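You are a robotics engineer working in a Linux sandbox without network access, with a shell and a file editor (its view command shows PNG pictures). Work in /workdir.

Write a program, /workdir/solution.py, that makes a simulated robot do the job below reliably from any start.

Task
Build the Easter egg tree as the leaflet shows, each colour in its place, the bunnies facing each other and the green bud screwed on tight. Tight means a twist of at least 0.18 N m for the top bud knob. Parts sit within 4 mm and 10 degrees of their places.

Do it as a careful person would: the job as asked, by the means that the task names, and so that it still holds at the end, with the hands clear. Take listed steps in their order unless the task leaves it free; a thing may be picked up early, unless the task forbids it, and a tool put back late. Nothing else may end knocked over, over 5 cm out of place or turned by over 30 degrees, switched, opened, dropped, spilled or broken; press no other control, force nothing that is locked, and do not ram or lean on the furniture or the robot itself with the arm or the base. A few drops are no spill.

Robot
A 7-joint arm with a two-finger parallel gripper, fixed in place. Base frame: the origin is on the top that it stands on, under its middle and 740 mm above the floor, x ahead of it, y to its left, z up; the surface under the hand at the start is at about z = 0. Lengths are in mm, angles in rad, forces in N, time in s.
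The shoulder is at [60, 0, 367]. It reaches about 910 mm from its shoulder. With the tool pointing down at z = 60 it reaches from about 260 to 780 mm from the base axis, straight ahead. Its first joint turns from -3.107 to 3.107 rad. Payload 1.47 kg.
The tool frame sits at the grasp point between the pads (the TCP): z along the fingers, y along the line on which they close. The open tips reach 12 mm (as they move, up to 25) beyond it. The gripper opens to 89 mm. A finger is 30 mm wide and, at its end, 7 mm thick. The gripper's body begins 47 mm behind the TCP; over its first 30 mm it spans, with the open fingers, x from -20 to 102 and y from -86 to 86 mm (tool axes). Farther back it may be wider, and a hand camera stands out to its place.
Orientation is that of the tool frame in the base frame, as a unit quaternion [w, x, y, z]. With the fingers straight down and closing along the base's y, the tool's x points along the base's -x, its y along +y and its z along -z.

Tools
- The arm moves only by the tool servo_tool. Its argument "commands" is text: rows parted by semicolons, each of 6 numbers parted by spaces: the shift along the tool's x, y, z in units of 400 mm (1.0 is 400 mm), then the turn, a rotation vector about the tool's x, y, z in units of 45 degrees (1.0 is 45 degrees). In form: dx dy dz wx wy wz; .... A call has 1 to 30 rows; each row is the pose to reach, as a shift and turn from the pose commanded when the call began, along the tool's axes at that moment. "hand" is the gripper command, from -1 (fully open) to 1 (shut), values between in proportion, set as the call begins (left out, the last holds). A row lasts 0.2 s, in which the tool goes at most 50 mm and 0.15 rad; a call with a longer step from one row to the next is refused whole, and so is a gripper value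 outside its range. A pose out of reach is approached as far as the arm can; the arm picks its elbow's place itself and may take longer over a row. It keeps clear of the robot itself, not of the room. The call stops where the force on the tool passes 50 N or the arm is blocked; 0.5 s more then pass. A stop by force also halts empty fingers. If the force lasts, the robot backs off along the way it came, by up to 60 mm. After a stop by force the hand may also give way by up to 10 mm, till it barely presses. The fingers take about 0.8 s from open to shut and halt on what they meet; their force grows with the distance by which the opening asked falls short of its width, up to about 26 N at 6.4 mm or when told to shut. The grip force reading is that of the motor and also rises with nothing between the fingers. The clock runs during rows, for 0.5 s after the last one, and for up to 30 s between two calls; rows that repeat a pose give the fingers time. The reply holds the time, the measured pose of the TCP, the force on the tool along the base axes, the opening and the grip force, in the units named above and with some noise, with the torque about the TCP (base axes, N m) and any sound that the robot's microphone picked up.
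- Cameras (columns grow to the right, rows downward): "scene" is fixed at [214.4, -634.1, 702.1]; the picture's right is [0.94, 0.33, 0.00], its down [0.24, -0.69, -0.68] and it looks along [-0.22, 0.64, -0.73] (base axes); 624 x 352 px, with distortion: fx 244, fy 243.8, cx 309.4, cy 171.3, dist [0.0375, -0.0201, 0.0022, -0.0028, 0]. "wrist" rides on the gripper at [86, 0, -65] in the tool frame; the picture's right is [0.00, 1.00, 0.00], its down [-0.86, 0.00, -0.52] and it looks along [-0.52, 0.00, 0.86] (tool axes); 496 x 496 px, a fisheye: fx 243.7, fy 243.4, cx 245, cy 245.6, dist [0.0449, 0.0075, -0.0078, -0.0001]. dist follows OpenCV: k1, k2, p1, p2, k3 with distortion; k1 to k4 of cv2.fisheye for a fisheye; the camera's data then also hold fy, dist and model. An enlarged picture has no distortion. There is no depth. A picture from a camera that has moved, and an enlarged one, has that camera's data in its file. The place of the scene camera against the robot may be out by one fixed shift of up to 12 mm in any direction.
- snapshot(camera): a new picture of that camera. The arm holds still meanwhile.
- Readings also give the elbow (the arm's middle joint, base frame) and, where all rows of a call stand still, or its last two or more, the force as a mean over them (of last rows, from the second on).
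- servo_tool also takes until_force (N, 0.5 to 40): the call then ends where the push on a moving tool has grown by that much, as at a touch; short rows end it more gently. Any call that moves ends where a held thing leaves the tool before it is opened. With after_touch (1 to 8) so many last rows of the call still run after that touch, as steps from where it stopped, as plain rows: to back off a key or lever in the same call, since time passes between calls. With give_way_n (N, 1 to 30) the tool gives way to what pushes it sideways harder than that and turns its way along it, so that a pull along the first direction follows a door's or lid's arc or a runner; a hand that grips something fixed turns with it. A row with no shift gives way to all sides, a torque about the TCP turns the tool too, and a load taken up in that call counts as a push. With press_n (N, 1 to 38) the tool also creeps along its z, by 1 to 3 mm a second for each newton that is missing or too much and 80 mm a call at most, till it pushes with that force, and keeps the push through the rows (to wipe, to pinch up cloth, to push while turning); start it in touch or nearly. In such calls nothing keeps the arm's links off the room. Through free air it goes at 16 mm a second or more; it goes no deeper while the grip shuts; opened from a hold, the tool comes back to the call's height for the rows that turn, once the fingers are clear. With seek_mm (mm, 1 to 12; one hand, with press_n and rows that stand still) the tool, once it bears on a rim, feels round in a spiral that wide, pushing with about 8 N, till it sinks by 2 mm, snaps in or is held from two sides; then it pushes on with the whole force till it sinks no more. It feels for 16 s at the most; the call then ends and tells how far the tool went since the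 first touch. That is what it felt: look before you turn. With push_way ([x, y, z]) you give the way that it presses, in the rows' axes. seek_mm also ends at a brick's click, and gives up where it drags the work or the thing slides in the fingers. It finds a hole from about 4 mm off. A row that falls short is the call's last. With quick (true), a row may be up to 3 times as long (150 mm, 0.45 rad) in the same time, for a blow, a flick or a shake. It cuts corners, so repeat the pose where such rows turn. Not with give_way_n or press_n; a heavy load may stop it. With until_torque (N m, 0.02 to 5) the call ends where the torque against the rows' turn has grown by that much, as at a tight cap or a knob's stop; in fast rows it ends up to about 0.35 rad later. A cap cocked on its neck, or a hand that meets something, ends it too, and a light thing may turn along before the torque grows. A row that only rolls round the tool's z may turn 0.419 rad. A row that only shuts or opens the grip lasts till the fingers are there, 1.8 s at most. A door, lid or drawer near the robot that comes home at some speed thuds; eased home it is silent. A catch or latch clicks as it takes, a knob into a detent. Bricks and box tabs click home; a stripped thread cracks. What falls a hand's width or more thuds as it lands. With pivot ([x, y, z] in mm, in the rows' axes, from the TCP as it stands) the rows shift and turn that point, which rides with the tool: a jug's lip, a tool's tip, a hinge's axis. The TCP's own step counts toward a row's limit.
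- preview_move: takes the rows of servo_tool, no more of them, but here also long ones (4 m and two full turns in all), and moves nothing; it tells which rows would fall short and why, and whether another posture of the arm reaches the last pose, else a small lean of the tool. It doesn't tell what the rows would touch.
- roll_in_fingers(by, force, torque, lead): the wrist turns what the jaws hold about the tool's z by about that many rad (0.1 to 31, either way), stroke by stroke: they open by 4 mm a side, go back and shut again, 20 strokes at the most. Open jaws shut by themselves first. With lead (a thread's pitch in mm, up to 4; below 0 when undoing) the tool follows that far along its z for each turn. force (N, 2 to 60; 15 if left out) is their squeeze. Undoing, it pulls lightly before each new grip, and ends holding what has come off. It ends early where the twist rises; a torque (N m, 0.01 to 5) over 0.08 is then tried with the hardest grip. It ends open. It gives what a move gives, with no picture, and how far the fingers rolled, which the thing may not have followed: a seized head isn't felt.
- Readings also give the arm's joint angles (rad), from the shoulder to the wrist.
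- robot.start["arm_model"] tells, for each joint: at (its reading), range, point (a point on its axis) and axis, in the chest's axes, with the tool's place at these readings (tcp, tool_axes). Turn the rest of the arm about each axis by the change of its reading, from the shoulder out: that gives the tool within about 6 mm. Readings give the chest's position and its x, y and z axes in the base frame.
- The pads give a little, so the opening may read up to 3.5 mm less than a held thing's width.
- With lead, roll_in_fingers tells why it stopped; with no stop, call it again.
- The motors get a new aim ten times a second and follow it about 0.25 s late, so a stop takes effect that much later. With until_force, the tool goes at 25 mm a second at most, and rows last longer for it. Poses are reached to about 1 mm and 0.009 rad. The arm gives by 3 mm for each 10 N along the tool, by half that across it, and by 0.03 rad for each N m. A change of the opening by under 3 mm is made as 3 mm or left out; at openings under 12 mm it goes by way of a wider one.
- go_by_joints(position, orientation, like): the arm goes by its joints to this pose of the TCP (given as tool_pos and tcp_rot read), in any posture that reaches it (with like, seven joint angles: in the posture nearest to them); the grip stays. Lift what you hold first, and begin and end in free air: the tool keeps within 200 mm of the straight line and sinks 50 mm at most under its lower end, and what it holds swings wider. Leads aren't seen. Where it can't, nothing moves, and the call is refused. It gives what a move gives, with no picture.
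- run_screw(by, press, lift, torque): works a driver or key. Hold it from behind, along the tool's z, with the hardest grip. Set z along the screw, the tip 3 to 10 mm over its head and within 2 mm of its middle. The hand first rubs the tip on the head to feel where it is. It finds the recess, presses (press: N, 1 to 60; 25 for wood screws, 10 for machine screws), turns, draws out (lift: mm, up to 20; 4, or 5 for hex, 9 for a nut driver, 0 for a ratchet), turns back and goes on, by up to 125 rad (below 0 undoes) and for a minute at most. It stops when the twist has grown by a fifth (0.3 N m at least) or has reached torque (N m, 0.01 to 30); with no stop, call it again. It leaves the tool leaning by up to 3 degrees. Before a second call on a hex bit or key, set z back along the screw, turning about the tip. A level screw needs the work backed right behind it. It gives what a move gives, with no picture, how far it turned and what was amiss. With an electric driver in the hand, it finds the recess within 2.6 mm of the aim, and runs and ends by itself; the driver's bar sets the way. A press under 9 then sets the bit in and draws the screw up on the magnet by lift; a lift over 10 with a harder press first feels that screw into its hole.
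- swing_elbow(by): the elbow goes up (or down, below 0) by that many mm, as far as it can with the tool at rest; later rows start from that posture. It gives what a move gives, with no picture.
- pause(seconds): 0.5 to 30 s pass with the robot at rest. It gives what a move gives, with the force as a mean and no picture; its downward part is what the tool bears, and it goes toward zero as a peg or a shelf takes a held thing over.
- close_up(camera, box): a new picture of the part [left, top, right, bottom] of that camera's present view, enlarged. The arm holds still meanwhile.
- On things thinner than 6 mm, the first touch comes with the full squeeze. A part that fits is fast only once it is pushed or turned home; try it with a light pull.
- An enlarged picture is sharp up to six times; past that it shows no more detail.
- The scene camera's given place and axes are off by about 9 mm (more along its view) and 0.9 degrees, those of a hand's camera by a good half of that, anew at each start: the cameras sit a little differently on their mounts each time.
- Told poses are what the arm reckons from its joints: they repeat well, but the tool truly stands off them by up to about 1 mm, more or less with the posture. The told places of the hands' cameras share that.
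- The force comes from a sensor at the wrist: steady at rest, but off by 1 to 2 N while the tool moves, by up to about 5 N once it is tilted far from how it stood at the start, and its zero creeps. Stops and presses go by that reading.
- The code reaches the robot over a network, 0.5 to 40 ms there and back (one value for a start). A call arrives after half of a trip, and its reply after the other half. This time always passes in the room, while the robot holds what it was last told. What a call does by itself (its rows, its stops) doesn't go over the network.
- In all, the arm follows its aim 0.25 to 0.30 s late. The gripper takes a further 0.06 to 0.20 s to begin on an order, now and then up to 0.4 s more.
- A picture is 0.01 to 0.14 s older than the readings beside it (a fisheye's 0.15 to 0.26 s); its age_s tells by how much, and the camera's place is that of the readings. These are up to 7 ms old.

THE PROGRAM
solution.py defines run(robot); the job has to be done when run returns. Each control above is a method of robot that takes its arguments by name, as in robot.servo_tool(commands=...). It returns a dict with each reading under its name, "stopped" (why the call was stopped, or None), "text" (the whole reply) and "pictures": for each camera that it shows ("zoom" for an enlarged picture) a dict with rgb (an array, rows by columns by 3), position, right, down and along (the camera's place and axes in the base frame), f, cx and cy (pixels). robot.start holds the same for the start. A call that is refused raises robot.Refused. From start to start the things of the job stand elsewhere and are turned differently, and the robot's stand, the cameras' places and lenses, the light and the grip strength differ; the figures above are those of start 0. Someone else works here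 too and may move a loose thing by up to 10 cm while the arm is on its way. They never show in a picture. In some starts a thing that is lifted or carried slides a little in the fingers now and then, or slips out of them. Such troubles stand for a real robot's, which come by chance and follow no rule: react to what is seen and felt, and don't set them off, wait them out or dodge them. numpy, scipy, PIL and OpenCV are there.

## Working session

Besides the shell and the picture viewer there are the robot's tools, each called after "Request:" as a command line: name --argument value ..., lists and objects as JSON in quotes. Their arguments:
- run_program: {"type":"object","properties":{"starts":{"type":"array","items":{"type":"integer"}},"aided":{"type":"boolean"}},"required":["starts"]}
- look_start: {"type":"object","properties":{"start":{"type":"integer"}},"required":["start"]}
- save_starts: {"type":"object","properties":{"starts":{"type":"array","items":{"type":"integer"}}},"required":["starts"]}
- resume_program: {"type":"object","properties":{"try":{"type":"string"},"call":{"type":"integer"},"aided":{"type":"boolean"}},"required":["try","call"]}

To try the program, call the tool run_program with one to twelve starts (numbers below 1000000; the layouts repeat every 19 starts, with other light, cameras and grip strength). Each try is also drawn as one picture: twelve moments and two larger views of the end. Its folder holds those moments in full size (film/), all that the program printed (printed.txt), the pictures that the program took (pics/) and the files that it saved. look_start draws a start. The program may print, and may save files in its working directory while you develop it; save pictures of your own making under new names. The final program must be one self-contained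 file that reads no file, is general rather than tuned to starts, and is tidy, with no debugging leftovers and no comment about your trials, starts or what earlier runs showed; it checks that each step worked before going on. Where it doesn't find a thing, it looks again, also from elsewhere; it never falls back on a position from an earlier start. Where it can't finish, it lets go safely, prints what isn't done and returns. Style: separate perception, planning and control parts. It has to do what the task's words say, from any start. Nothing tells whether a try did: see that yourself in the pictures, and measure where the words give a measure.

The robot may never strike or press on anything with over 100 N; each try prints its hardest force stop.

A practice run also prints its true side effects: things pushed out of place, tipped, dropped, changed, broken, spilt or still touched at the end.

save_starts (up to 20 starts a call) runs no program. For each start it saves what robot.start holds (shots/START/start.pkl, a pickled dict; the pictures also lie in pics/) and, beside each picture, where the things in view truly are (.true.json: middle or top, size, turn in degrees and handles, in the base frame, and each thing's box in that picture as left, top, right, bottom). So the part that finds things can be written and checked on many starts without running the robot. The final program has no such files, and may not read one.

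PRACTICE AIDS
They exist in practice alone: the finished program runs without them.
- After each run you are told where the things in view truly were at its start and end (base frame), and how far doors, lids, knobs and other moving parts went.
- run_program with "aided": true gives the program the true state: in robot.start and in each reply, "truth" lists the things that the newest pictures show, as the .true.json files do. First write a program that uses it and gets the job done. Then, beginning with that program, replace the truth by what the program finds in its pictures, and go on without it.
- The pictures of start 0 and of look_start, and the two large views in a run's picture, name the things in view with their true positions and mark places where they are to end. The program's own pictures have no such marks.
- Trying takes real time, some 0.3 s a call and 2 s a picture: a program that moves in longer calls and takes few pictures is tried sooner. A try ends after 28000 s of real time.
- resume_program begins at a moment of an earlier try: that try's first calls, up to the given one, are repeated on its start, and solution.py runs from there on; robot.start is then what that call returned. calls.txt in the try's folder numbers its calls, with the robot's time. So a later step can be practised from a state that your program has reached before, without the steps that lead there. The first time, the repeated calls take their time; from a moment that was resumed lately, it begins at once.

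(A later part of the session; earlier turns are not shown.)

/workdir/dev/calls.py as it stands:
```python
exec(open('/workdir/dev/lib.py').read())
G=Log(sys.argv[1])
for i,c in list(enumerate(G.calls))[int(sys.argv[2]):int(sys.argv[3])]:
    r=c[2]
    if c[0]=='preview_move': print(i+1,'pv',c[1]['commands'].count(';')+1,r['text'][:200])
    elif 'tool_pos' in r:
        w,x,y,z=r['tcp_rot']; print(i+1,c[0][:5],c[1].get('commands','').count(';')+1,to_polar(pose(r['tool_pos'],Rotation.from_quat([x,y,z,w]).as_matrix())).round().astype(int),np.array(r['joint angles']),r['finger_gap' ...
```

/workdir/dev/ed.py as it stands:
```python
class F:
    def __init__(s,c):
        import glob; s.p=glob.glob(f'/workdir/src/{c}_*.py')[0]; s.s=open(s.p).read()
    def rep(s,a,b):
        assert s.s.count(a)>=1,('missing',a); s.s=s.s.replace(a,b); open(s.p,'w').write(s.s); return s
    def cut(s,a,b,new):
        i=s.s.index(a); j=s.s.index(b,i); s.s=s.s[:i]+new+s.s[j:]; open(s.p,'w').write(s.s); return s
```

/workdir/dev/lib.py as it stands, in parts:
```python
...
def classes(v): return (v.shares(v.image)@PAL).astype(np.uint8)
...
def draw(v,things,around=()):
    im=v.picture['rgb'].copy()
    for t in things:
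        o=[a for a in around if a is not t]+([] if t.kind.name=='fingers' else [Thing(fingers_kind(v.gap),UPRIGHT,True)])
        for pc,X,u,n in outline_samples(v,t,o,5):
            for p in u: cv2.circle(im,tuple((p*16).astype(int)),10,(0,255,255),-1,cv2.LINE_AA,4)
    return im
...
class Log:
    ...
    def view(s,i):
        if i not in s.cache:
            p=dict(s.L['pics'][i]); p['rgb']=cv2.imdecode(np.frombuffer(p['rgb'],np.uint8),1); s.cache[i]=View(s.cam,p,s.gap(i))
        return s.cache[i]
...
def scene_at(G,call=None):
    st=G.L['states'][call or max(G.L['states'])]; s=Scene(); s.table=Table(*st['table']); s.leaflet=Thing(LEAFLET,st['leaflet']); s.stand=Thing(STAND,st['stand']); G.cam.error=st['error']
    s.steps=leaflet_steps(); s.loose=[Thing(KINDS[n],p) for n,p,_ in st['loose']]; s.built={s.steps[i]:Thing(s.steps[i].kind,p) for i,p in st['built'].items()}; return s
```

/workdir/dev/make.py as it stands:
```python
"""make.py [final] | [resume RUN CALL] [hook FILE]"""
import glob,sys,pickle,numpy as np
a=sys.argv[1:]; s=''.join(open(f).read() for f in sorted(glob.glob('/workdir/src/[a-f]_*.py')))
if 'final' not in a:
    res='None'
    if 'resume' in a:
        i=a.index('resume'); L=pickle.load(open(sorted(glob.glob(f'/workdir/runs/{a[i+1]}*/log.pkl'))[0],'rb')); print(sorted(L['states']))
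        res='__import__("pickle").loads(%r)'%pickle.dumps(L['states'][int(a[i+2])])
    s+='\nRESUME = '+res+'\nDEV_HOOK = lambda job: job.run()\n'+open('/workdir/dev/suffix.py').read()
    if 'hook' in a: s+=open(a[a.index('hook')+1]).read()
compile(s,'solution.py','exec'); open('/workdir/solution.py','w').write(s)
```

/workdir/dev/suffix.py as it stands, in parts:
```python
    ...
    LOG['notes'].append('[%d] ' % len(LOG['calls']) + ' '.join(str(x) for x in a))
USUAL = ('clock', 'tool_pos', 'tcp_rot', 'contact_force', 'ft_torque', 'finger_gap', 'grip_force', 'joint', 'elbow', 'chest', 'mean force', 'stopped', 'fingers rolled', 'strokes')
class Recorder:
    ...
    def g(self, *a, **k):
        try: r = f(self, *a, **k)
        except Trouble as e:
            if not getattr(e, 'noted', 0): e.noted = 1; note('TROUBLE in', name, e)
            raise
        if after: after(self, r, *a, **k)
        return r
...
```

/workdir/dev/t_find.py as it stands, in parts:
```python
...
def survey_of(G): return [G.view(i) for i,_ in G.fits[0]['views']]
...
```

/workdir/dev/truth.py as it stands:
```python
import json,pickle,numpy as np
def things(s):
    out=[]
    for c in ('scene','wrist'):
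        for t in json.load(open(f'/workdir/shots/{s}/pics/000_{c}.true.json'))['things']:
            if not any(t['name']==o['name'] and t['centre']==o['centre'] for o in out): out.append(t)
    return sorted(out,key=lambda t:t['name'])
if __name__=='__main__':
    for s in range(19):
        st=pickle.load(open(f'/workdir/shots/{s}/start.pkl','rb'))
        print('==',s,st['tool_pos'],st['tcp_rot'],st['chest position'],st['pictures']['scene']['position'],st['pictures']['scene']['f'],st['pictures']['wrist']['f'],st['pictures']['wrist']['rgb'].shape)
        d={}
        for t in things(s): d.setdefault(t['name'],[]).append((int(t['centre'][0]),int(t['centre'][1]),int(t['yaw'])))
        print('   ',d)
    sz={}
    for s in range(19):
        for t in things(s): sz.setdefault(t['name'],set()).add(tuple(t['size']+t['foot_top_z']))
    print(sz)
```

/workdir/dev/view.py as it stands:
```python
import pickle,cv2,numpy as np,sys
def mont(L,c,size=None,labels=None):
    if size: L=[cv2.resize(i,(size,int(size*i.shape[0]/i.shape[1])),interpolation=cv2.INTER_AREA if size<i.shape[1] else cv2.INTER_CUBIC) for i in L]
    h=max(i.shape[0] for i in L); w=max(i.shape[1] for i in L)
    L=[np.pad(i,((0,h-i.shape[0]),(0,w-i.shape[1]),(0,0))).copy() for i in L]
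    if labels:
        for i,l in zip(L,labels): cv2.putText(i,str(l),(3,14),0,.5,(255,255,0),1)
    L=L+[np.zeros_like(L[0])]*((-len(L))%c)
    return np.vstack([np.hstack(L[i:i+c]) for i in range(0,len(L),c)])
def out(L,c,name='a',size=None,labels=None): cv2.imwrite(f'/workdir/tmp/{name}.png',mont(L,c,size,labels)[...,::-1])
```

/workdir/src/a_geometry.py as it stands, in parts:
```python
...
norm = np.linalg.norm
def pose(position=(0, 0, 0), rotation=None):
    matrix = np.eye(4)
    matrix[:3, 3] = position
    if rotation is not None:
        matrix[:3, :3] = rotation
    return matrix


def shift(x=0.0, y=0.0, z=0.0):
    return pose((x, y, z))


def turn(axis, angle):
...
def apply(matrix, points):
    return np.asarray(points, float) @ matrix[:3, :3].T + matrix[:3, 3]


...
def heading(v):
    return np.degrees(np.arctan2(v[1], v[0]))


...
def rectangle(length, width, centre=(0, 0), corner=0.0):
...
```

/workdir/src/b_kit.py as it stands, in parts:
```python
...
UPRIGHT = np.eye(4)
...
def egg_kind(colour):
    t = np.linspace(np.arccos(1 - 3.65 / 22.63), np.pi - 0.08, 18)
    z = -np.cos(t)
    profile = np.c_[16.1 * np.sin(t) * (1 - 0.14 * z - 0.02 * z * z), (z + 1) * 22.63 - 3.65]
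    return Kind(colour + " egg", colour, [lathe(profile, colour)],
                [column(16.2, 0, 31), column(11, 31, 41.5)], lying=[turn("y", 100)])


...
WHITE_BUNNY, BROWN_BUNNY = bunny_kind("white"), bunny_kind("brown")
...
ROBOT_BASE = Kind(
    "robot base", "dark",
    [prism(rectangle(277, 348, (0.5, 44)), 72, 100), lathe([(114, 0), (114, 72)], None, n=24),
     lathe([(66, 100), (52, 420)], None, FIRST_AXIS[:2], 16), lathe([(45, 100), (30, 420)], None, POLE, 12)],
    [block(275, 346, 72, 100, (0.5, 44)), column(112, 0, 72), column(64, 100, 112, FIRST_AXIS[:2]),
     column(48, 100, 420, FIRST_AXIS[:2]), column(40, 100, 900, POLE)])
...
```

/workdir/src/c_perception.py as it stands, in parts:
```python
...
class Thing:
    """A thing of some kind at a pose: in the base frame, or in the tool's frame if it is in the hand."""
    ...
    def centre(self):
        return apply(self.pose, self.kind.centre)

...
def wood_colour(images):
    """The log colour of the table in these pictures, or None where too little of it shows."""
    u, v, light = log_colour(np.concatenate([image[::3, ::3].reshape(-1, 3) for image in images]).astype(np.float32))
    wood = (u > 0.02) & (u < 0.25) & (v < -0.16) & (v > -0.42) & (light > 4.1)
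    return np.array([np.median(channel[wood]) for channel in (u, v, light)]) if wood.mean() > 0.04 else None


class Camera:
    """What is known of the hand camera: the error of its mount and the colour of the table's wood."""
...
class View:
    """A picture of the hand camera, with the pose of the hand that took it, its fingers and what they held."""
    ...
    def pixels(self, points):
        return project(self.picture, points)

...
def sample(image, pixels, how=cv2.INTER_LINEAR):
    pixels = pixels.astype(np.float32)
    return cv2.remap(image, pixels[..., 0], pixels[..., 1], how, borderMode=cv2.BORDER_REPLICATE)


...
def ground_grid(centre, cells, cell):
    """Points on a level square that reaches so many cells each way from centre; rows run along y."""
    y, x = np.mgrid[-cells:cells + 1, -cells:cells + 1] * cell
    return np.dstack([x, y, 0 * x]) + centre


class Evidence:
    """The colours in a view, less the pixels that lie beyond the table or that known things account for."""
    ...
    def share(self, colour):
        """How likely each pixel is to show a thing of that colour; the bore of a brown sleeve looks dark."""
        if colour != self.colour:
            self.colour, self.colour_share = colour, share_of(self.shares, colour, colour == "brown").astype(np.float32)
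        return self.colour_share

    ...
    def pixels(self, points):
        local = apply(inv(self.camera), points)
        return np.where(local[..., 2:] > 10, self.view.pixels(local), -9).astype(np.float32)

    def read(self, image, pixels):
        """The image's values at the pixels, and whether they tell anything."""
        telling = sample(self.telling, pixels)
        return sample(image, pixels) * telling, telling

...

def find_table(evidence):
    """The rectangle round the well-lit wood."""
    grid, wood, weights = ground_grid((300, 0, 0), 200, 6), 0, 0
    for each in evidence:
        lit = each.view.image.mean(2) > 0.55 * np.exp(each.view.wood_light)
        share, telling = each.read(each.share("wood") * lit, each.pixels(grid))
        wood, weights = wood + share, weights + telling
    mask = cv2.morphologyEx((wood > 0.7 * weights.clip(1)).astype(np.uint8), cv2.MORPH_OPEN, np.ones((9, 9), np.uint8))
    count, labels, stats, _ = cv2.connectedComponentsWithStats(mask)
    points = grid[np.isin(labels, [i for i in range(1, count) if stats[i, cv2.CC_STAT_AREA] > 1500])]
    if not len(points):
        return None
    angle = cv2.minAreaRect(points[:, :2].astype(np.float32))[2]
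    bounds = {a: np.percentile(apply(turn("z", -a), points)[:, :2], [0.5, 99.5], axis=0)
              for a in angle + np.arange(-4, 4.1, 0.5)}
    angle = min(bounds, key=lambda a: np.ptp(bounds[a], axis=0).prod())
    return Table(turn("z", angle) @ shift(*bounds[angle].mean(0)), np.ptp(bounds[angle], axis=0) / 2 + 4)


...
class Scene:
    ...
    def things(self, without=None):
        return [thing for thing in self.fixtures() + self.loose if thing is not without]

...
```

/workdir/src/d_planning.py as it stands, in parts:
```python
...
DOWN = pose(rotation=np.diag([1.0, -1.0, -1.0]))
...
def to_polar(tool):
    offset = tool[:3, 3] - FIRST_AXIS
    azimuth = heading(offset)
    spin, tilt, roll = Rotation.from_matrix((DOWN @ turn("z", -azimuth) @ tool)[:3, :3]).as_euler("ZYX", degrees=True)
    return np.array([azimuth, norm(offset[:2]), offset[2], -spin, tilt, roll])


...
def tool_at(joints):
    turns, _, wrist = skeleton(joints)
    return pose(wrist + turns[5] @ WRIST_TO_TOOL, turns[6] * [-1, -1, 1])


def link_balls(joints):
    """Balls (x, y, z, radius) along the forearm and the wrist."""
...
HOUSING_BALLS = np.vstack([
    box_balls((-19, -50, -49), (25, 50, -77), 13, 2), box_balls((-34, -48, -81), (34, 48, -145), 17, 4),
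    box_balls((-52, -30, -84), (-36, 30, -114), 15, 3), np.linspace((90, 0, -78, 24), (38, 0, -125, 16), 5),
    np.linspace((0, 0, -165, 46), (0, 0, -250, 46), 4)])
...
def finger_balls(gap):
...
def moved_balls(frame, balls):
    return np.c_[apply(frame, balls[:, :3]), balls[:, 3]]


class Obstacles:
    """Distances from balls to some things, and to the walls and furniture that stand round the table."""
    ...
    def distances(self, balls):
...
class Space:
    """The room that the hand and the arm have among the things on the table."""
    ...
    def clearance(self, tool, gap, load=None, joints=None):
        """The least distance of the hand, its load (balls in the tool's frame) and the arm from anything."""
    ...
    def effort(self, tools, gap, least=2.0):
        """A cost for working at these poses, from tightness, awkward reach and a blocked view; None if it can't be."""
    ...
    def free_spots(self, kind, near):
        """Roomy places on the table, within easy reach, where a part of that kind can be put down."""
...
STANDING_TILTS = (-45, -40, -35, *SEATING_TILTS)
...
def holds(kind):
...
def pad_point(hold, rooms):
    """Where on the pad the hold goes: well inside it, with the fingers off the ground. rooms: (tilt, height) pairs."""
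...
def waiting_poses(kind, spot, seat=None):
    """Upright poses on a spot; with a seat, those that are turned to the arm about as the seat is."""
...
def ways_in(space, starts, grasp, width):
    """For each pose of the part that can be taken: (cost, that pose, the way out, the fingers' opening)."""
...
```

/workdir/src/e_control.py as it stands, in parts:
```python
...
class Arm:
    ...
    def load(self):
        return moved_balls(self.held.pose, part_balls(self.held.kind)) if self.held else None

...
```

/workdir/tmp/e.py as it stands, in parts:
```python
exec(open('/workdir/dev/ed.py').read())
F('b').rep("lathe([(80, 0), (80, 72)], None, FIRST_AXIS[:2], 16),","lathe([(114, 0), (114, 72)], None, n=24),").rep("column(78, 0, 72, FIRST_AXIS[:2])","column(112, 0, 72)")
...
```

```bash
cd /workdir && grep -v "presence\|swing_elbow\|ODD \['out of reach\|track_stand\| sits \| attempt \| confirm " runs/042_start8/notes.txt | cut -c1-170 | grep -v "locate.*s0.[7-9]. $\|taken gap" | head -70
```

```text
[66]  #0 find_fixtures stand [ 1.7  0.3  0.1 -0.  -0.  -0.2] s0.56 
[66]  #1 find_fixtures stand [ 1.7  0.5  0.1  0.1  0.1 -0.1] s0.92 
[101]  #2 calibrate stand [-0.2  0.2  0.9 -0.1 -0.   0. ] s0.92 
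[101] LOOKED mount [ 0.7 -2.7  2.8 -0.2 -0.   0.5] found 19 of 19 ['bud']
[105] plan blue egg  c2.3 hold (0, 0, 16.5) [ -8 228  30  23 -25] [-15 404  31   0 -25] 
[126] DROPPED blue egg [ 446.4 -103.5    0. ] from 121.7603009138771
[130] go_by_joints None [ 547.3 -141.5  490.3]  
[131] go_by_joints None [ 584.7 -102.1  584.4]  
[132] go_by_joints None [573.1 -29.8 576.3]  
[133] go_by_joints None [513.4 -14.6 473.7]  
[134] go_by_joints None [393.1 -87.5 380.3]  
[136] plan long sleeve  c0.4 hold (0, 0, 30) [ 65 691  42  -5   0] [ 90 400  43   0   0] 
[159] DROPPED long sleeve [ 60. 400.   0.] from 121.13427882415922
[163] plan white bunny  c1.5 hold (3, 0, 36) [ 14 354  47  80 -25] [ 15 552  48 -35 -25] 
[183] DROPPED white bunny [591.3 142.4   0. ] from 121.76162755576136
[187] plan short sleeve  c0.0 hold (0, 0, 15) [ 83 624  27   7   0] [ 95 520  28  -5   0] 
[206] DROPPED short sleeve [ 14.7 518.    0. ] from 122.53122922082554
[210] plan brown bunny  c4.5 hold (3, 0, 36) [  3 297  45  90  45] [-62 312  45 102  45] 
[230] DROPPED brown bunny [ 215.  -268.5    0. ] from 122.62698369854431
[233] go_by_joints None [ 179.5 -241.8  243.5]  
[234] go_by_joints None [ 169.6 -168.7  187.7]  
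[235] go_by_joints None [ 217.  -148.6  204.6]  
[236] go_by_joints None [ 287.2 -184.7  296.2]  
[237] go_by_joints None [ 334.4 -208.5  450.8]  
[239] plan purple egg  c2.7 hold (0, 0, 16.5) [-24 179  31 -36 -25] [-95 284  31   5 -25] 
[244]  #218 locate purple egg [-0.1  0.5 -0.2  0.1  0.1 -0. ] s1.00 
[247]  #219 locate purple egg [ 0.   0.2 -0.2  0.1  0.  -0. ] s1.00 
[259] DROPPED purple egg [  35.6 -278.9    0. ] from 122.64167024858259
[262] go_by_joints None [  22.  -322.   289.7]  
[263] go_by_joints None [  35.4 -305.9  254.4]  
[264] go_by_joints None [  47.5 -311.5  268.3]  
[265] go_by_joints None [  43.8 -328.8  316.6]  
[266] go_by_joints None [  30.2 -343.6  379.9]  
[268] plan tulip  c0.0 hold (0, 0, 23.7) [ -2 491  36  17   0] [  0 520  37   0   0] 
[291] DROPPED tulip [580.   0.   0.] from 122.93068280592276
[376] go_by_joints None [-140.7  493.   437.9]  
[377] go_by_joints None [-135.5  579.8  548.7]  
[378] go_by_joints None [-28.2 596.7 570.7]  
[379] go_by_joints None [ 42.7 510.9 476.5]  
[380] go_by_joints None [ -3.4 338.8 379.9]  
[393] ODD ['stops so far: 1, the hardest at 50 N']
[393] TROUBLE in look_round a move was stopped: stopped in row 18: the force on the tool passed its limit at 50 N (the readings are from after the stop); the commanded po
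[394] ODD ['stops so far: 1, the hardest at 50 N']
[396] ODD ['stops so far: 1, the hardest at 50 N']
[397] ODD ['stops so far: 1, the hardest at 50 N']
[402] ODD ['stops so far: 1, the hardest at 50 N']
[404] ODD ['stops so far: 1, the hardest at 50 N']
[410] ODD ['stops so far: 1, the hardest at 50 N']
[411] ODD ['stops so far: 1, the hardest at 50 N']
[416] ODD ['stops so far: 1, the hardest at 50 N']
[421] ODD ['stops so far: 1, the hardest at 50 N']
[426] ODD ['stops so far: 1, the hardest at 50 N']
[431] ODD ['stops so far: 1, the hardest at 50 N']
[436] ODD ['stops so far: 1, the hardest at 50 N']
[441] ODD ['stops so far: 1, the hardest at 50 N']
[446] ODD ['stops so far: 1, the hardest at 50 N']
[447] ODD ['stops so far: 1, the hardest at 50 N']
[452] ODD ['stops so far: 1, the hardest at 50 N']
[457] ODD ['stops so far: 1, the hardest at 50 N']
[460] ODD ['stops so far: 1, the hardest at 50 N']
[463] ODD ['stops so far: 1, the hardest at 50 N']
[464] ODD ['stops so far: 1, the hardest at 50 N']
[467] ODD ['stops so far: 1, the hardest at 50 N']
[470] ODD ['stops so far: 1, the hardest at 50 N']
[471] ODD ['stops so far: 1, the hardest at 50 N']
[474] ODD ['stops so far: 1, the hardest at 50 N']
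[475] ODD ['stops so far: 1, the hardest at 50 N']
[478] ODD ['stops so far: 1, the hardest at 50 N']
[479] ODD ['stops so far: 1, the hardest at 50 N']
[482] ODD ['stops so far: 1, the hardest at 50 N']
```

View /workdir/runs/042_start8/film.png

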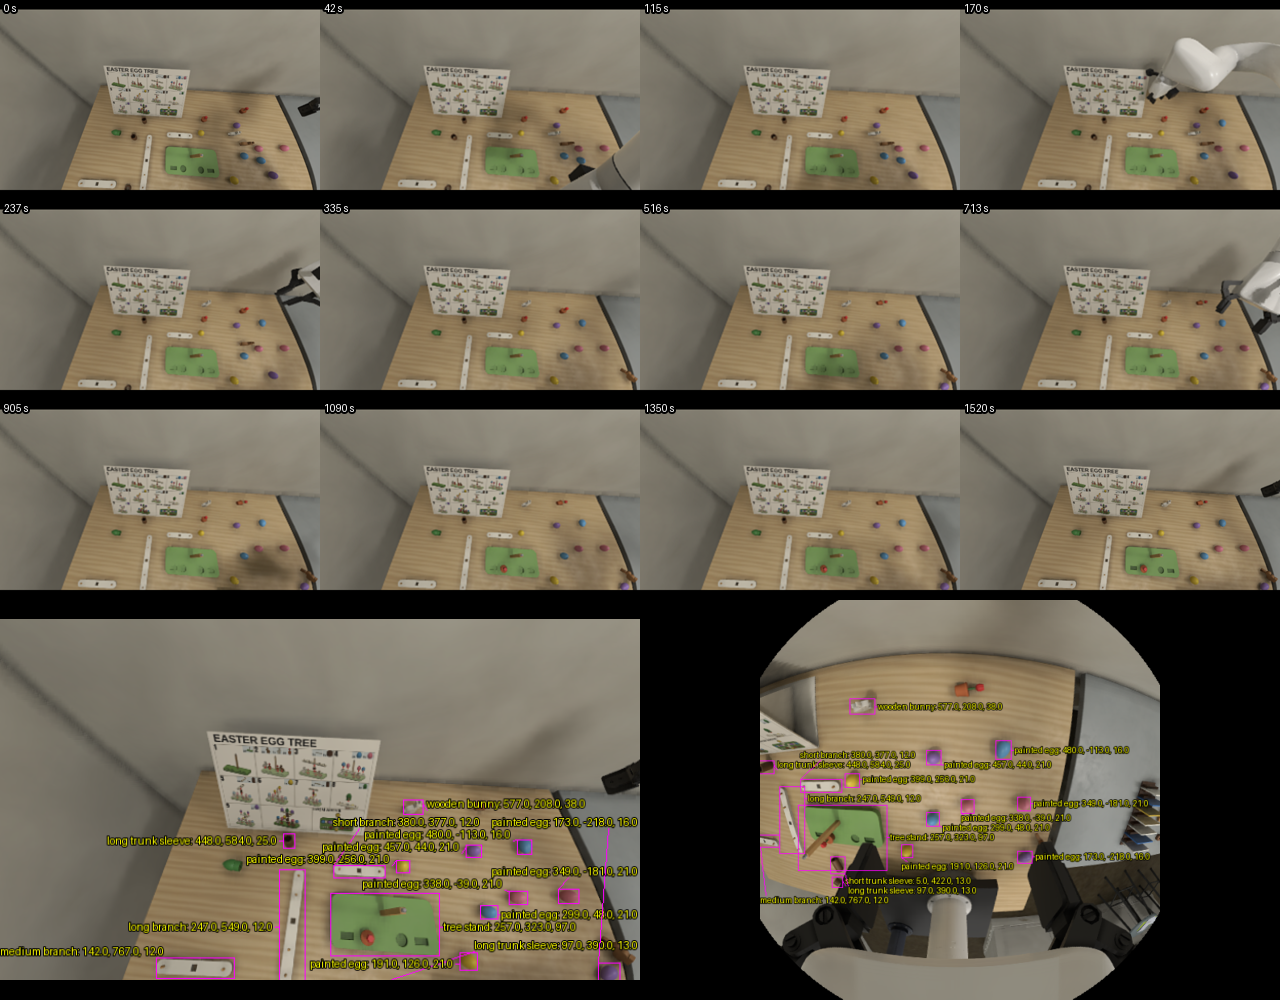

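```bash
cd /workdir && sed -i "s/USUAL = ('clock',/USUAL = ('stops so far', 'out of reach, approached as far as the arm can: row 1', 'clock',/" dev/suffix.py; grep "TROUBLE\|LOOKED" runs/042_start8/notes.txt | cut -c1-150; python3 dev/calls.py 042 386 396; python3 - <<'E'
exec(open('/workdir/dev/lib.py').read())
G=Log('042'); s=scene_at(G,101); print(s.table.frame,s.table.half, apply(s.table.frame,np.c_[rectangle(*2*s.table.half),np.zeros(4)]))
for i,c in enumerate(G.calls):
    if c[2].get('stopped') and ('limit' in c[2]['stopped'] or 'blocked' in c[2]['stopped']):
        j=np.array(c[2]['joint angles']); T=tool_at(j); sp=Space(s.things(),s.table); hb=moved_balls(T,np.r_[HOUSING_BALLS,finger_balls(88)]); lb=link_balls(j)
        print(i+1,to_polar(T).round(),j,c[2]['contact_force'],'clr',sp.clearance(T,88,None,j).round(),'maxx hand',(hb[:,0]+hb[:,3]).max().round(),'links',(lb[:,0]+lb[:,3]).max().round(),c[2]['elbow'])
E
```

```text
[101] LOOKED mount [ 0.7 -2.7  2.8 -0.2 -0.   0.5] found 19 of 19 ['bud']
[393] TROUBLE in look_round a move was stopped: stopped in row 18: the force on the tool passed its limit at 50 N (the readings are from after the sto
[485] TROUBLE in look_round a move was stopped: stopped in row 14: the force on the tool passed its limit at 50 N (the readings are from after the sto
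[710] LOOKED mount [ 0.7 -2.7  2.8 -0.2 -0.   0.5] found 18 of 19 ['long sleeve', 'short sleeve', 'tulip', 'bud', 'blue egg', 'purple egg']
[756] TROUBLE in take a move was stopped: stopped in row 21: the arm was blocked (hand on something outside); the commanded pose is now the measured o
[858] TROUBLE in look_round a move was stopped: stopped in row 16: the force on the tool passed its limit at 50 N (the readings are from after the sto
[1012] TROUBLE in look_round a move was stopped: stopped in row 17: the force on the tool passed its limit at 50 N (the readings are from after the st
[1160] TROUBLE in look_round a move was stopped: stopped in row 14: the force on the tool passed its limit at 50 N (the readings are from after the st
387 servo 19 [ -3 525 173   0  25   0] [ 0.16  0.28 -0.17  2.4   0.32  0.04 -0.25] 88.8 [0.2, -0.4, -0.5] 
389 pv 3 every row is in reach
390 servo 16 [  0 555 172  81   5   0] [-0.17  0.47  0.15  1.89  0.03  0.77 -1.47] 88.8 [-3.9, -1.2, 0.8] 
392 pv 5 every row is in reach
393 servo 22 [ -4 552 174 -20  10   0] [ 0.21  0.39 -0.27  2.07  0.07  0.53  0.33] 88.8 [-0.1, -0.2, -0.9] stopped in row 18: the force on the tool passed its limit at 50 N (the readings are from after the stop); the commanded pose is now the measured one
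394 servo 3 [ -4 552 174 -20   9   0] [ 0.2   0.4  -0.26  2.06  0.08  0.55  0.33] 88.8 [0.1, -0.1, -0.5] 
395 pv 7 every row is in reach
396 servo 22 [-52 349 283 -54  20   0] [-0.44 -0.49 -0.31  2.66 -0.6   0.89  1.5 ] 88.8 [0.0, 0.6, -1.0] 
[[  0.94  -0.35   0.   -98.38]
 [  0.35   0.94   0.   160.58]
 [  0.     0.     1.     0.  ]
 [  0.     0.     0.     1.  ]] [813.64 682.32] [[  429.72  1081.82     0.  ]
 [-1097.54   520.09     0.  ]
 [ -626.48  -760.66     0.  ]
 [  900.79  -198.94     0.  ]]
393 [ -4. 552. 175. -20.  10.   0.] [ 0.21  0.39 -0.27  2.07  0.07  0.53  0.33] [-0.1, -0.2, -0.9] clr 55.0 maxx hand 703.0 links 626.0 [219.0, 18.8, 618.2]
485 [ -2. 546. 170.   5.  10.  -3.] [ 0.16  0.38 -0.18  2.1   0.05  0.49 -0.1 ] [-0.4, -0.7, -0.7] clr 55.0 maxx hand 705.0 links 618.0 [216.0, 16.0, 620.0]
756 [ 17. 510. 181. -40. -29.   0.] [ 0.25  0.64 -0.1   1.58  0.33  1.38  0.43] [-0.1, 0.4, 0.7] clr 55.0 maxx hand 704.0 links 712.0 [270.0, 48.9, 571.9]
858 [ -2. 546. 170.  -4.  10.  -2.] [ 0.17  0.38 -0.2   2.1   0.06  0.49  0.05] [0.1, -0.6, -0.9] clr 55.0 maxx hand 704.0 links 618.0 [215.1, 17.0, 619.9]
1012 [ -3. 549. 173. -14.  11.  -1.] [ 0.34  0.4  -0.37  2.1   0.15  0.5   0.16] [0.4, -0.3, -1.1] clr 55.0 maxx hand 703.0 links 619.0 [216.0, 34.0, 617.9]
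1160 [ -1. 546. 169.   4.  10.  -3.] [ 0.17  0.38 -0.19  2.1   0.07  0.48 -0.1 ] [0.2, -0.5, -1.1] clr 55.0 maxx hand 705.0 links 617.0 [216.0, 17.0, 620.1]
```

```bash
cd /workdir && cat > tmp/d12.py <<'E'
sys_argv=__import__('sys').argv; runs=sys_argv[1:]; del sys_argv[1:]
exec(open('/workdir/dev/t_find.py').read())
ims=[]
for r in runs:
    G=Log(r); G.cam.error=np.eye(4); V=[v for v in survey_of(G) if v.wide]; ev=[Evidence(v,[Thing(ROBOT_BASE,UPRIGHT)]) for v in V]
    grid=ground_grid((300,0,0),200,6); w=0;rgb=0;wood=0
    for e in ev:
        px=e.pixels(grid); t=sample(e.telling,px); rgb=rgb+sample(e.view.image,px)*t[...,None]; w=w+t
        lit = e.view.image.mean(2) > 0.55 * np.exp(e.view.wood_light); wood=wood+e.read(e.share('wood')*lit,px)[0]
    a=(rgb/w.clip(1)[...,None]).astype(np.uint8); b=np.dstack([(wood/w.clip(1)*255).astype(np.uint8)]*3)
    T=find_table(ev); c=apply(T.frame,np.c_[rectangle(*2*T.half),np.zeros(4)])[:,:2]; print(r,c.round().tolist(),G.cam.wood)
    for im in (a,b): cv2.polylines(im,[((c-[300,0])/6+200).astype(np.int32)],True,(255,0,0),1)
    ims+=[a[::-1],b[::-1]]
    if len(runs)==1: ims+=[V[5].picture['rgb'],classes(V[5])]
out(ims,4 if len(runs)<3 else 6,'a',340 if len(runs)<3 else 230)
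E
python3 tmp/d12.py 042_start8
```

```text
042_start8 [[430.0, 1082.0], [-1098.0, 520.0], [-626.0, -761.0], [901.0, -199.0]] [ 0.14 -0.28  5.05]
```

View /workdir/tmp/a.png

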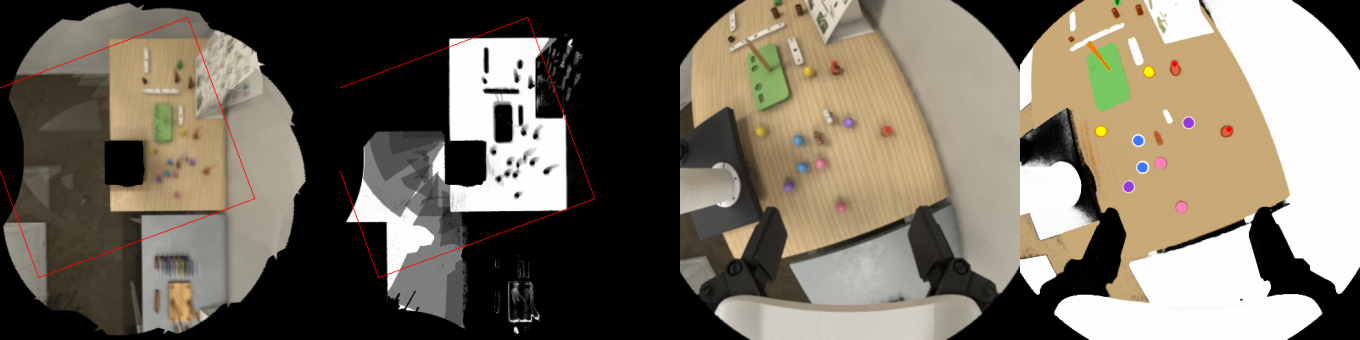

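```bash
cd /workdir && python3 - <<'E'
exec(open('/workdir/dev/ed.py').read())
F('c').cut('''def find_table(''','''    angle = cv2.minAreaRect''','''def find_table(evidence):
    """The rectangle round the wood that is about as bright as the wood before the robot; the floor is darker."""
    grid, sums, weights = ground_grid((300, 0, 0), 200, 6), 0, 0
    for each in evidence:
        pixels = each.pixels(grid)
        share, telling = each.read(each.share("wood"), pixels)
        sums, weights = sums + np.array([share, each.read(each.view.image.mean(2), pixels)[0]]), weights + telling
    share, light = sums / weights.clip(1)
    before = (share > 0.7) & (norm(grid - [350, 0, 0], axis=2) < 230)
    if before.sum() < 200:
        return None
    wood = (share > 0.7) & (light > 0.68 * np.median(light[before]))
    _, labels = cv2.connectedComponents(cv2.morphologyEx(wood.astype(np.uint8), cv2.MORPH_OPEN, np.ones((5, 5), np.uint8)))
    points = grid[np.isin(labels, labels[before]) & (labels > 0)]
''')
E
cat > tmp/d12.py <<'E'
sys_argv=__import__('sys').argv; runs=sys_argv[1:]; del sys_argv[1:]
exec(open('/workdir/dev/t_find.py').read())
ims=[]
for r in runs:
  try:
    L=load(r); cam=Camera(); V=[]
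    P=[p for p in L['pics'] if p.get('model')=='fisheye'][1:12]
    for p in P:
        p=dict(p); p['rgb']=cv2.imdecode(np.frombuffer(p['rgb'],np.uint8),1); V.append(View(cam,p,88))
    cam.wood=wood_colour([v.image for v in V[2:-1]])
    ev=[Evidence(v,[Thing(ROBOT_BASE,UPRIGHT)]) for v in V]
    grid=ground_grid((300,0,0),200,6); w=0;rgb=0
    for e in ev:
        px=e.pixels(grid); t=sample(e.telling,px); rgb=rgb+sample(e.view.image,px)*t[...,None]; w=w+t
    a=(rgb/w.clip(1)[...,None]).astype(np.uint8)
    T=find_table(ev); c=apply(T.frame,np.c_[rectangle(*2*T.half),np.zeros(4)])[:,:2]; print(r,round(heading(T.frame[:2,0]),1),c.min(0).round(),c.max(0).round())
    cv2.polylines(a,[((c-[300,0])/6+200).astype(np.int32)],True,(255,0,0),2)
    ims+=[a[::-1]]
  except Exception as e: print(r,repr(e))
out(ims,6,'a',230)
E
python3 tmp/d12.py 042_start8 038_start6 037_start3 037_start4 037_start5 037_start7 036_start2 029_start1 014_start0 011_start12 010_start17
```

```text
042_start8 1.6 [-143. -300.] [703. 942.]
038_start6 0.5 [-132. -594.] [702. 640.]
037_start3 90.5 [-128. -594.] [701. 633.]
037_start4 46.0 [-480. -878.] [970. 582.]
037_start5 1.6 [-147. -497.] [705. 740.]
037_start7 1.5 [-152. -499.] [713. 750.]
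036_start2 46.3 [-358. -691.] [1062.  742.]
029_start1 47.2 [-418. -836.] [1005.  609.]
014_start0 91.0 [-137. -502.] [703. 742.]
011_start12 TypeError('list indices must be integers or slices, not str')
010_start17 TypeError('list indices must be integers or slices, not str')
```

View /workdir/tmp/a.png

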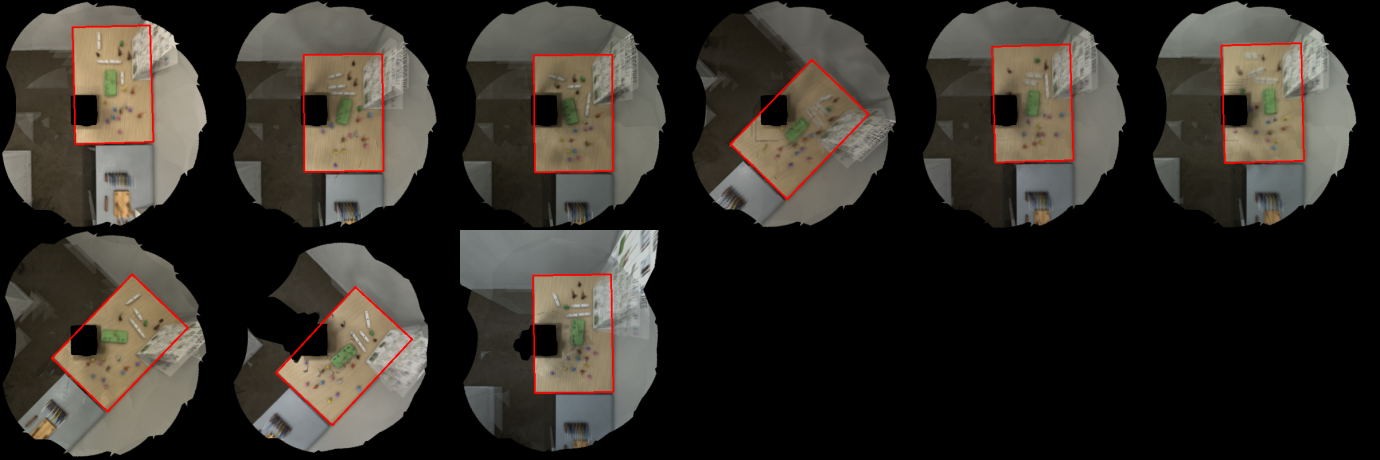

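```bash
cd /workdir && python3 - <<'E'
exec(open('/workdir/dev/lib.py').read())
G=Log('042'); s=scene_at(G,710); ims=[]
for t in s.loose:
    if not t.upright: print(t.kind.name,t.centre.round(),round(np.degrees(np.arccos(t.pose[2,2]))),round(heading(t.pose[:2,2])))
idx=[i for i,p in enumerate(G.L['pics']) if 590<p['call']<=710 and p.get('model')!='fisheye']
print([(i,G.L['pics'][i]['call']) for i in idx])
for i in idx[-24:]: ims.append(draw(G.view(i),[t for t in s.loose if not t.upright],s.loose))
out(ims,8,'a',170)
for i,f in enumerate(G.fits):
    if f['call']==710 and 'brown' in f['guesses'][0]['thing'][0]: g=f['guesses'][0]; print(i,f['who'],g['thing'][1][:3,3].round(),g['thing'][1][2,:3].round(2),round(g['support'],2))
E
```

```text
long sleeve [ 96. 389.  12.] 90 -168
short sleeve [  3. 421.  12.] 90 -132
tulip [611. -32.  16.] 81 -80
bud [373. 735.  14.] 91 83
blue egg [ 479. -112.   16.] 92 165
purple egg [ 172. -218.   15.] 93 114
[(214, 597), (215, 598), (216, 616), (217, 619), (218, 623), (219, 626), (220, 630), (221, 634), (222, 638), (223, 641), (224, 645), (225, 648), (226, 659), (227, 671), (228, 677), (229, 680), (230, 691), (231, 694), (232, 697), (233, 701), (234, 704)]
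969 locate [ 263. -315.   15.] [-0.98 -0.04  0.19] 0.13
970 locate [ 323. -308.   15.] [-0.99  0.    0.17] 0.15
971 locate [ 254. -314.   30.] [ 0.92  0.06 -0.39] 0.17
972 locate [ 277. -309.    6.] [0.03 1.   0.03] 0.12
973 locate [ 323. -309.   33.] [ 0.89 -0.08 -0.45] 0.19
```

View /workdir/tmp/a.png

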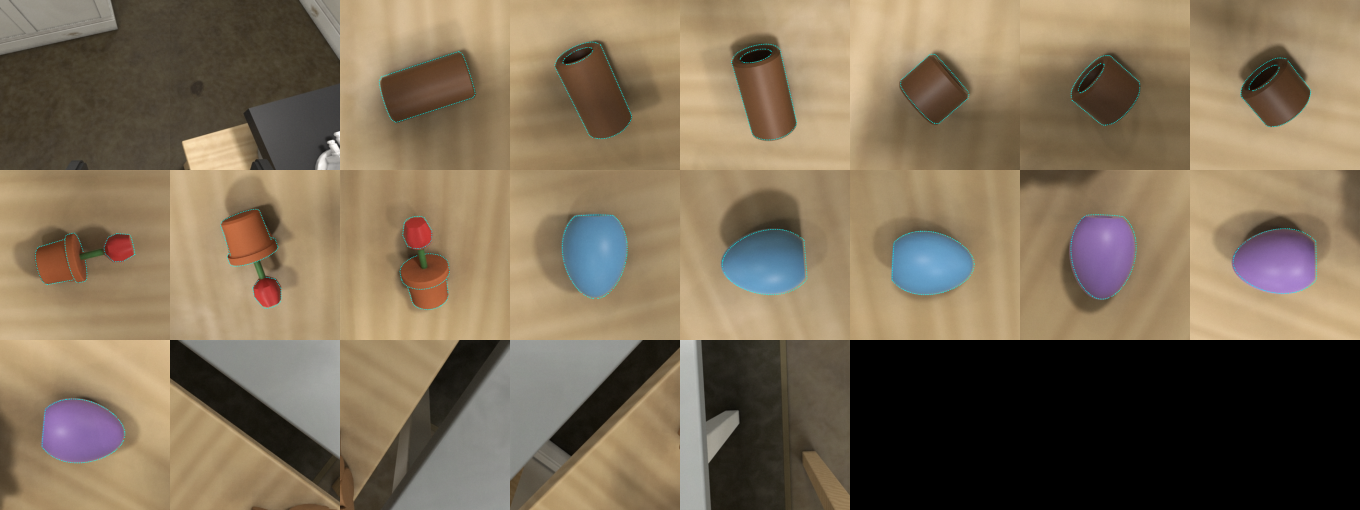

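```bash
cd /workdir && python3 - <<'E'
exec(open('/workdir/dev/ed.py').read())
F('b').rep('lying=[turn("y", 100)])','lying=[turn("y", 92)])')
E
python3 dev/make.py hook dev/h_drop.py
cat > dev/n <<'E'
#!/bin/bash
# short notes of runs: only flagged lines
for f in /workdir/runs/$1*/notes.txt; do echo "== $f" | sed 's#/workdir/runs/##;s#/notes.txt##'; grep -v ' $\|plan none\|heard: thud\| confirm ' $f | cut -c1-170; done
E
```

```text
(no output)
```

Request:
run_program --starts '[8]'

```text
start 8: the program ran to its end; ended at 1978 s after 1533 calls; force stops 0; side effects: et egg7 on the floor; picture: runs/043_start8/film.png
truly, at the start (base frame, mm): tree stand middle [257.0, 323.0, 97.0], turned -90.0 degrees; short trunk sleeve middle [131.0, 621.0, 11.0], turned 82.0 degrees; long branch middle [247.0, 549.0, 12.0], turned -2.0 degrees; painted egg middle [338.0, -39.0, 21.0], turned -2.0 degrees; painted egg middle [349.0, -181.0, 21.0], turned 81.0 degrees; painted egg middle [283.0, -31.0, 21.0], turned 151.0 degrees; painted egg middle [299.0, 48.0, 21.0], turned 27.0 degrees; long trunk sleeve middle [352.0, 628.0, 25.0], turned -77.0 degrees; medium branch middle [142.0, 767.0, 12.0], turned -89.0 degrees; painted egg middle [191.0, 126.0, 21.0], turned -137.0 degrees; painted egg middle [399.0, 256.0, 21.0], turned -59.0 degrees; long trunk sleeve middle [448.0, 584.0, 25.0], turned -17.0 degrees; short branch middle [380.0, 377.0, 12.0], turned -90.0 degrees; painted egg middle [457.0, 44.0, 21.0], turned -152.0 degrees; painted egg middle [222.0, -70.0, 21.0], turned 38.0 degrees; wooden bunny middle [405.0, 82.0, 38.0], turned -86.0 degrees
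truly, at the end (base frame, mm): tree stand middle [257.0, 323.0, 97.0], turned -90.0 degrees; short trunk sleeve middle [547.0, 48.0, 13.0], turned 39.0 degrees; long branch middle [247.0, 549.0, 12.0], turned -2.0 degrees; painted egg middle [338.0, -39.0, 21.0], turned -2.0 degrees; painted egg middle [349.0, -181.0, 21.0], turned 81.0 degrees; painted egg middle [464.0, -145.0, 16.0], turned 103.0 degrees; painted egg middle [299.0, 48.0, 21.0], turned 27.0 degrees; long trunk sleeve middle [160.0, 340.0, 13.0], turned 10.0 degrees; medium branch middle [142.0, 767.0, 12.0], turned -89.0 degrees; painted egg middle [191.0, 126.0, 21.0], turned -137.0 degrees; painted egg middle [399.0, 256.0, 21.0], turned -59.0 degrees; long trunk sleeve middle [448.0, 584.0, 25.0], turned -17.0 degrees; short branch middle [380.0, 377.0, 12.0], turned -90.0 degrees; painted egg middle [457.0, 44.0, 21.0], turned -152.0 degrees; wooden bunny middle [223.0, 414.0, 53.0], turned -90.0 degrees; potted wooden tulip middle [223.0, 280.0, 46.0], turned -117.0 degrees
Setback: there is no way to bring the brown bunny to its place.
Setback: there is no way to bring the brown bunny to its place.
Setback: there is no way to bring the brown bunny to its place.
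Setback: there is no way to bring the brown bunny to its place.
Not done: brown bunny, short sleeve, long branch, pink egg, pink egg, blue egg, blue egg, long sleeve, medium branch, yellow egg, yellow egg, long sleeve, short branch, bud, purple egg, purple egg, tightening the bud
1533 calls 351 pics 838s (robot 588s)
```

```bash
cd /workdir && grep "DROPPED\|plan .* c\|LOOKED\|PUT\|BUILT\|TROUBLE" runs/043_start8/notes.txt | cut -c1-170 | sed -n 9,52p
```

```text
[210] DROPPED short sleeve [533.3 126.8   0. ] from 121.4511743811312
[214] plan brown bunny  c4.5 hold (3, 0, 36) [  3 298  45  90  45] [  22  342   45 -102   45] 
[233] DROPPED brown bunny [379.5 116.3   0. ] from 122.03857954328474
[237] plan purple egg  c2.8 hold (0, 0, 16.5) [-22 177  31  67 -25] [ 95 523  31  10 -25] 
[261] DROPPED purple egg [ 14.7 518.    0. ] from 122.61015174154167
[265] plan tulip  c0.0 hold (0, 0, 23.7) [ -2 491  36  17   0] [ -5 490  37   5   0] 
[271] TROUBLE in take something new lies near the tulip
[356] LOOKED mount [ 0.7 -2.6  3.  -0.2 -0.   0.5] found 18 of 19 ['long sleeve', 'brown bunny', 'short sleeve', 'bud', 'blue egg']
[360] plan tulip  c4.7 hold (0, 0, 23.7) [ -2 490  37  17   0] [ 66 400  49 -66   0] 
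[393] BUILT tulip 
[397] plan tulip  c6.3 hold (0, 0, 23.7) [ 29 477  36  16   0] [ 60 323  50  15   0] 
[430] BUILT tulip 
[434] plan white bunny  c8.7 hold (3, 0, 36) [ 98 291  48  77   0] [ 68 441  63  22   0] 
[466] BUILT white bunny 
[480] plan brown bunny LYING c1.7 hold (3, 0, 36) [ 19 340  32  80 -21] [ 24 522  33 -70 -21] 
[503] PUT DOWN brown bunny
[517] plan brown bunny LYING c0.4 hold (3, 0, 36) [ 25 521  33 -70  -6] [ 25 521  33 -70  -6] 
[539] PUT DOWN brown bunny
[553] plan brown bunny LYING c0.4 hold (3, 0, 36) [ 25 521  33 -70  -6] [ 25 521  33 -70  -6] 
[575] PUT DOWN brown bunny
[589] plan brown bunny LYING c0.4 hold (3, 0, 36) [ 25 521  33 -70  -6] [ 25 521  33 -70  -6] 
[611] PUT DOWN brown bunny
[625] plan brown bunny LYING c0.4 hold (3, 0, 36) [ 25 521  33 -70  -6] [ 25 521  33 -70  -6] 
[647] PUT DOWN brown bunny
[647] TROUBLE in build there is no way to bring the brown bunny to its place
[736] LOOKED mount [ 0.7 -2.6  3.  -0.2 -0.   0.5] found 15 of 16 ['long sleeve', 'brown bunny', 'short sleeve', 'blue egg']
[750] plan brown bunny LYING c0.6 hold (3, 0, 36) [ 25 520  32 -70  -5] [ 25 520  33 -90  -5] 
[772] PUT DOWN brown bunny
[786] plan brown bunny LYING c0.6 hold (3, 0, 36) [ 25 520  33 -90  -5] [ 25 520  33  70  -5] 
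[807] PUT DOWN brown bunny
[821] plan brown bunny LYING c0.3 hold (3, 0, 36) [ 25 520  33  70  -5] [ 25 520  33 -70  -5] 
[841] PUT DOWN brown bunny
[855] plan brown bunny LYING c0.6 hold (3, 0, 36) [ 25 519  33 -70  10] [ 25 519  33 -70  10] 
[877] PUT DOWN brown bunny
[891] plan brown bunny LYING c0.6 hold (3, 0, 36) [ 25 520  33 -70  -5] [ 25 520  33 -90  -5] 
[913] PUT DOWN brown bunny
[913] TROUBLE in build there is no way to bring the brown bunny to its place
[1038] LOOKED mount [ 0.7 -2.6  3.  -0.2 -0.   0.5] found 15 of 16 ['long sleeve', 'brown bunny', 'short sleeve', 'bud', 'blue egg']
[1052] plan brown bunny LYING c0.8 hold (3, 0, 36) [ 25 521  32 -90  -5] [ 25 520  33 -90  -5] 
[1074] PUT DOWN brown bunny
[1088] plan brown bunny LYING c0.6 hold (3, 0, 36) [ 25 520  33  90   5] [ 25 520  33 -70   5] 
[1112] PUT DOWN brown bunny
[1126] plan brown bunny LYING c0.8 hold (3, 0, 36) [ 25 521  33 -70 -10] [ 25 520  33  90 -10] 
[1149] PUT DOWN brown bunny
```

```bash
cd /workdir && cat > tmp/d10.py <<'E'
exec(open('/workdir/dev/lib.py').read())
G=Log('043'); s=scene_at(G,736); part=[p for p in s.loose if p.kind is BROWN_BUNNY][0]; print(part.pose); kind=part.kind
space=Space(s.things(part),s.table); itself=Obstacles([part])
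spot=space.free_spots(kind,part.centre)[0]; goals=waiting_poses(kind,spot)
for hold,flip,tilt in itertools.product(holds(kind),(0,180),STANDING_TILTS):
    aim = shift(*hold.point) @ turn("z", hold.turn + flip) @ DOWN @ turn("y", tilt)
    first=part.pose@aim
    if abs(first[2,1])>.2: continue
    ft=np.degrees(np.arctan2(first[2, 0], -first[2, 2])); ground = apply(part.pose, kind.points)[:, 2].min()
    if not -50<ft<80: continue
    pad = pad_point(hold, [(tilt, hold.point[2] - hold.floor), (ft, first[2, 3] - ground - 1.8)])
    print(flip,tilt,round(ft),(first[2,3]-ground).round(),pad)
    if pad:
        grasp = aim @ shift(-pad[0], 0, -pad[1]); print('   ',itself.distances(moved_balls(part.pose @ grasp, HOUSING_BALLS)).min().round(),sum(space.effort([g@grasp],hold.width+8) is not None for g in goals),list(x[0] for x in ways_in(space,[part.pose],grasp,hold.width)), to_polar(part.pose@grasp).round())
E
python3 tmp/d10.py
```

```text
[[ -0.3    0.71  -0.64 555.37]
 [  0.3    0.71   0.64 195.15]
 [  0.91   0.    -0.42  31.64]
 [  0.     0.     0.     1.  ]]
0 -45 70 20.0 (0, np.float64(15.263624334645183))
    26.0 6 [] [ 26. 515.  24. -71.  70.   0.]
0 -40 75 20.0 (0, np.float64(13.263624334645183))
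    22.0 7 [] [ 26. 516.  23. -71.  75.   0.]
0 -35 80 20.0 (0, np.float64(13.263624334645183))
    22.0 8 [] [ 26. 516.  22. -71.  80.   0.]
180 72 -43 20.0 (0, np.float64(15.263624334645183))
    36.0 1 [np.float64(10.012943647872781)] [ 26. 516.  30. 109. -43.  -0.]
```

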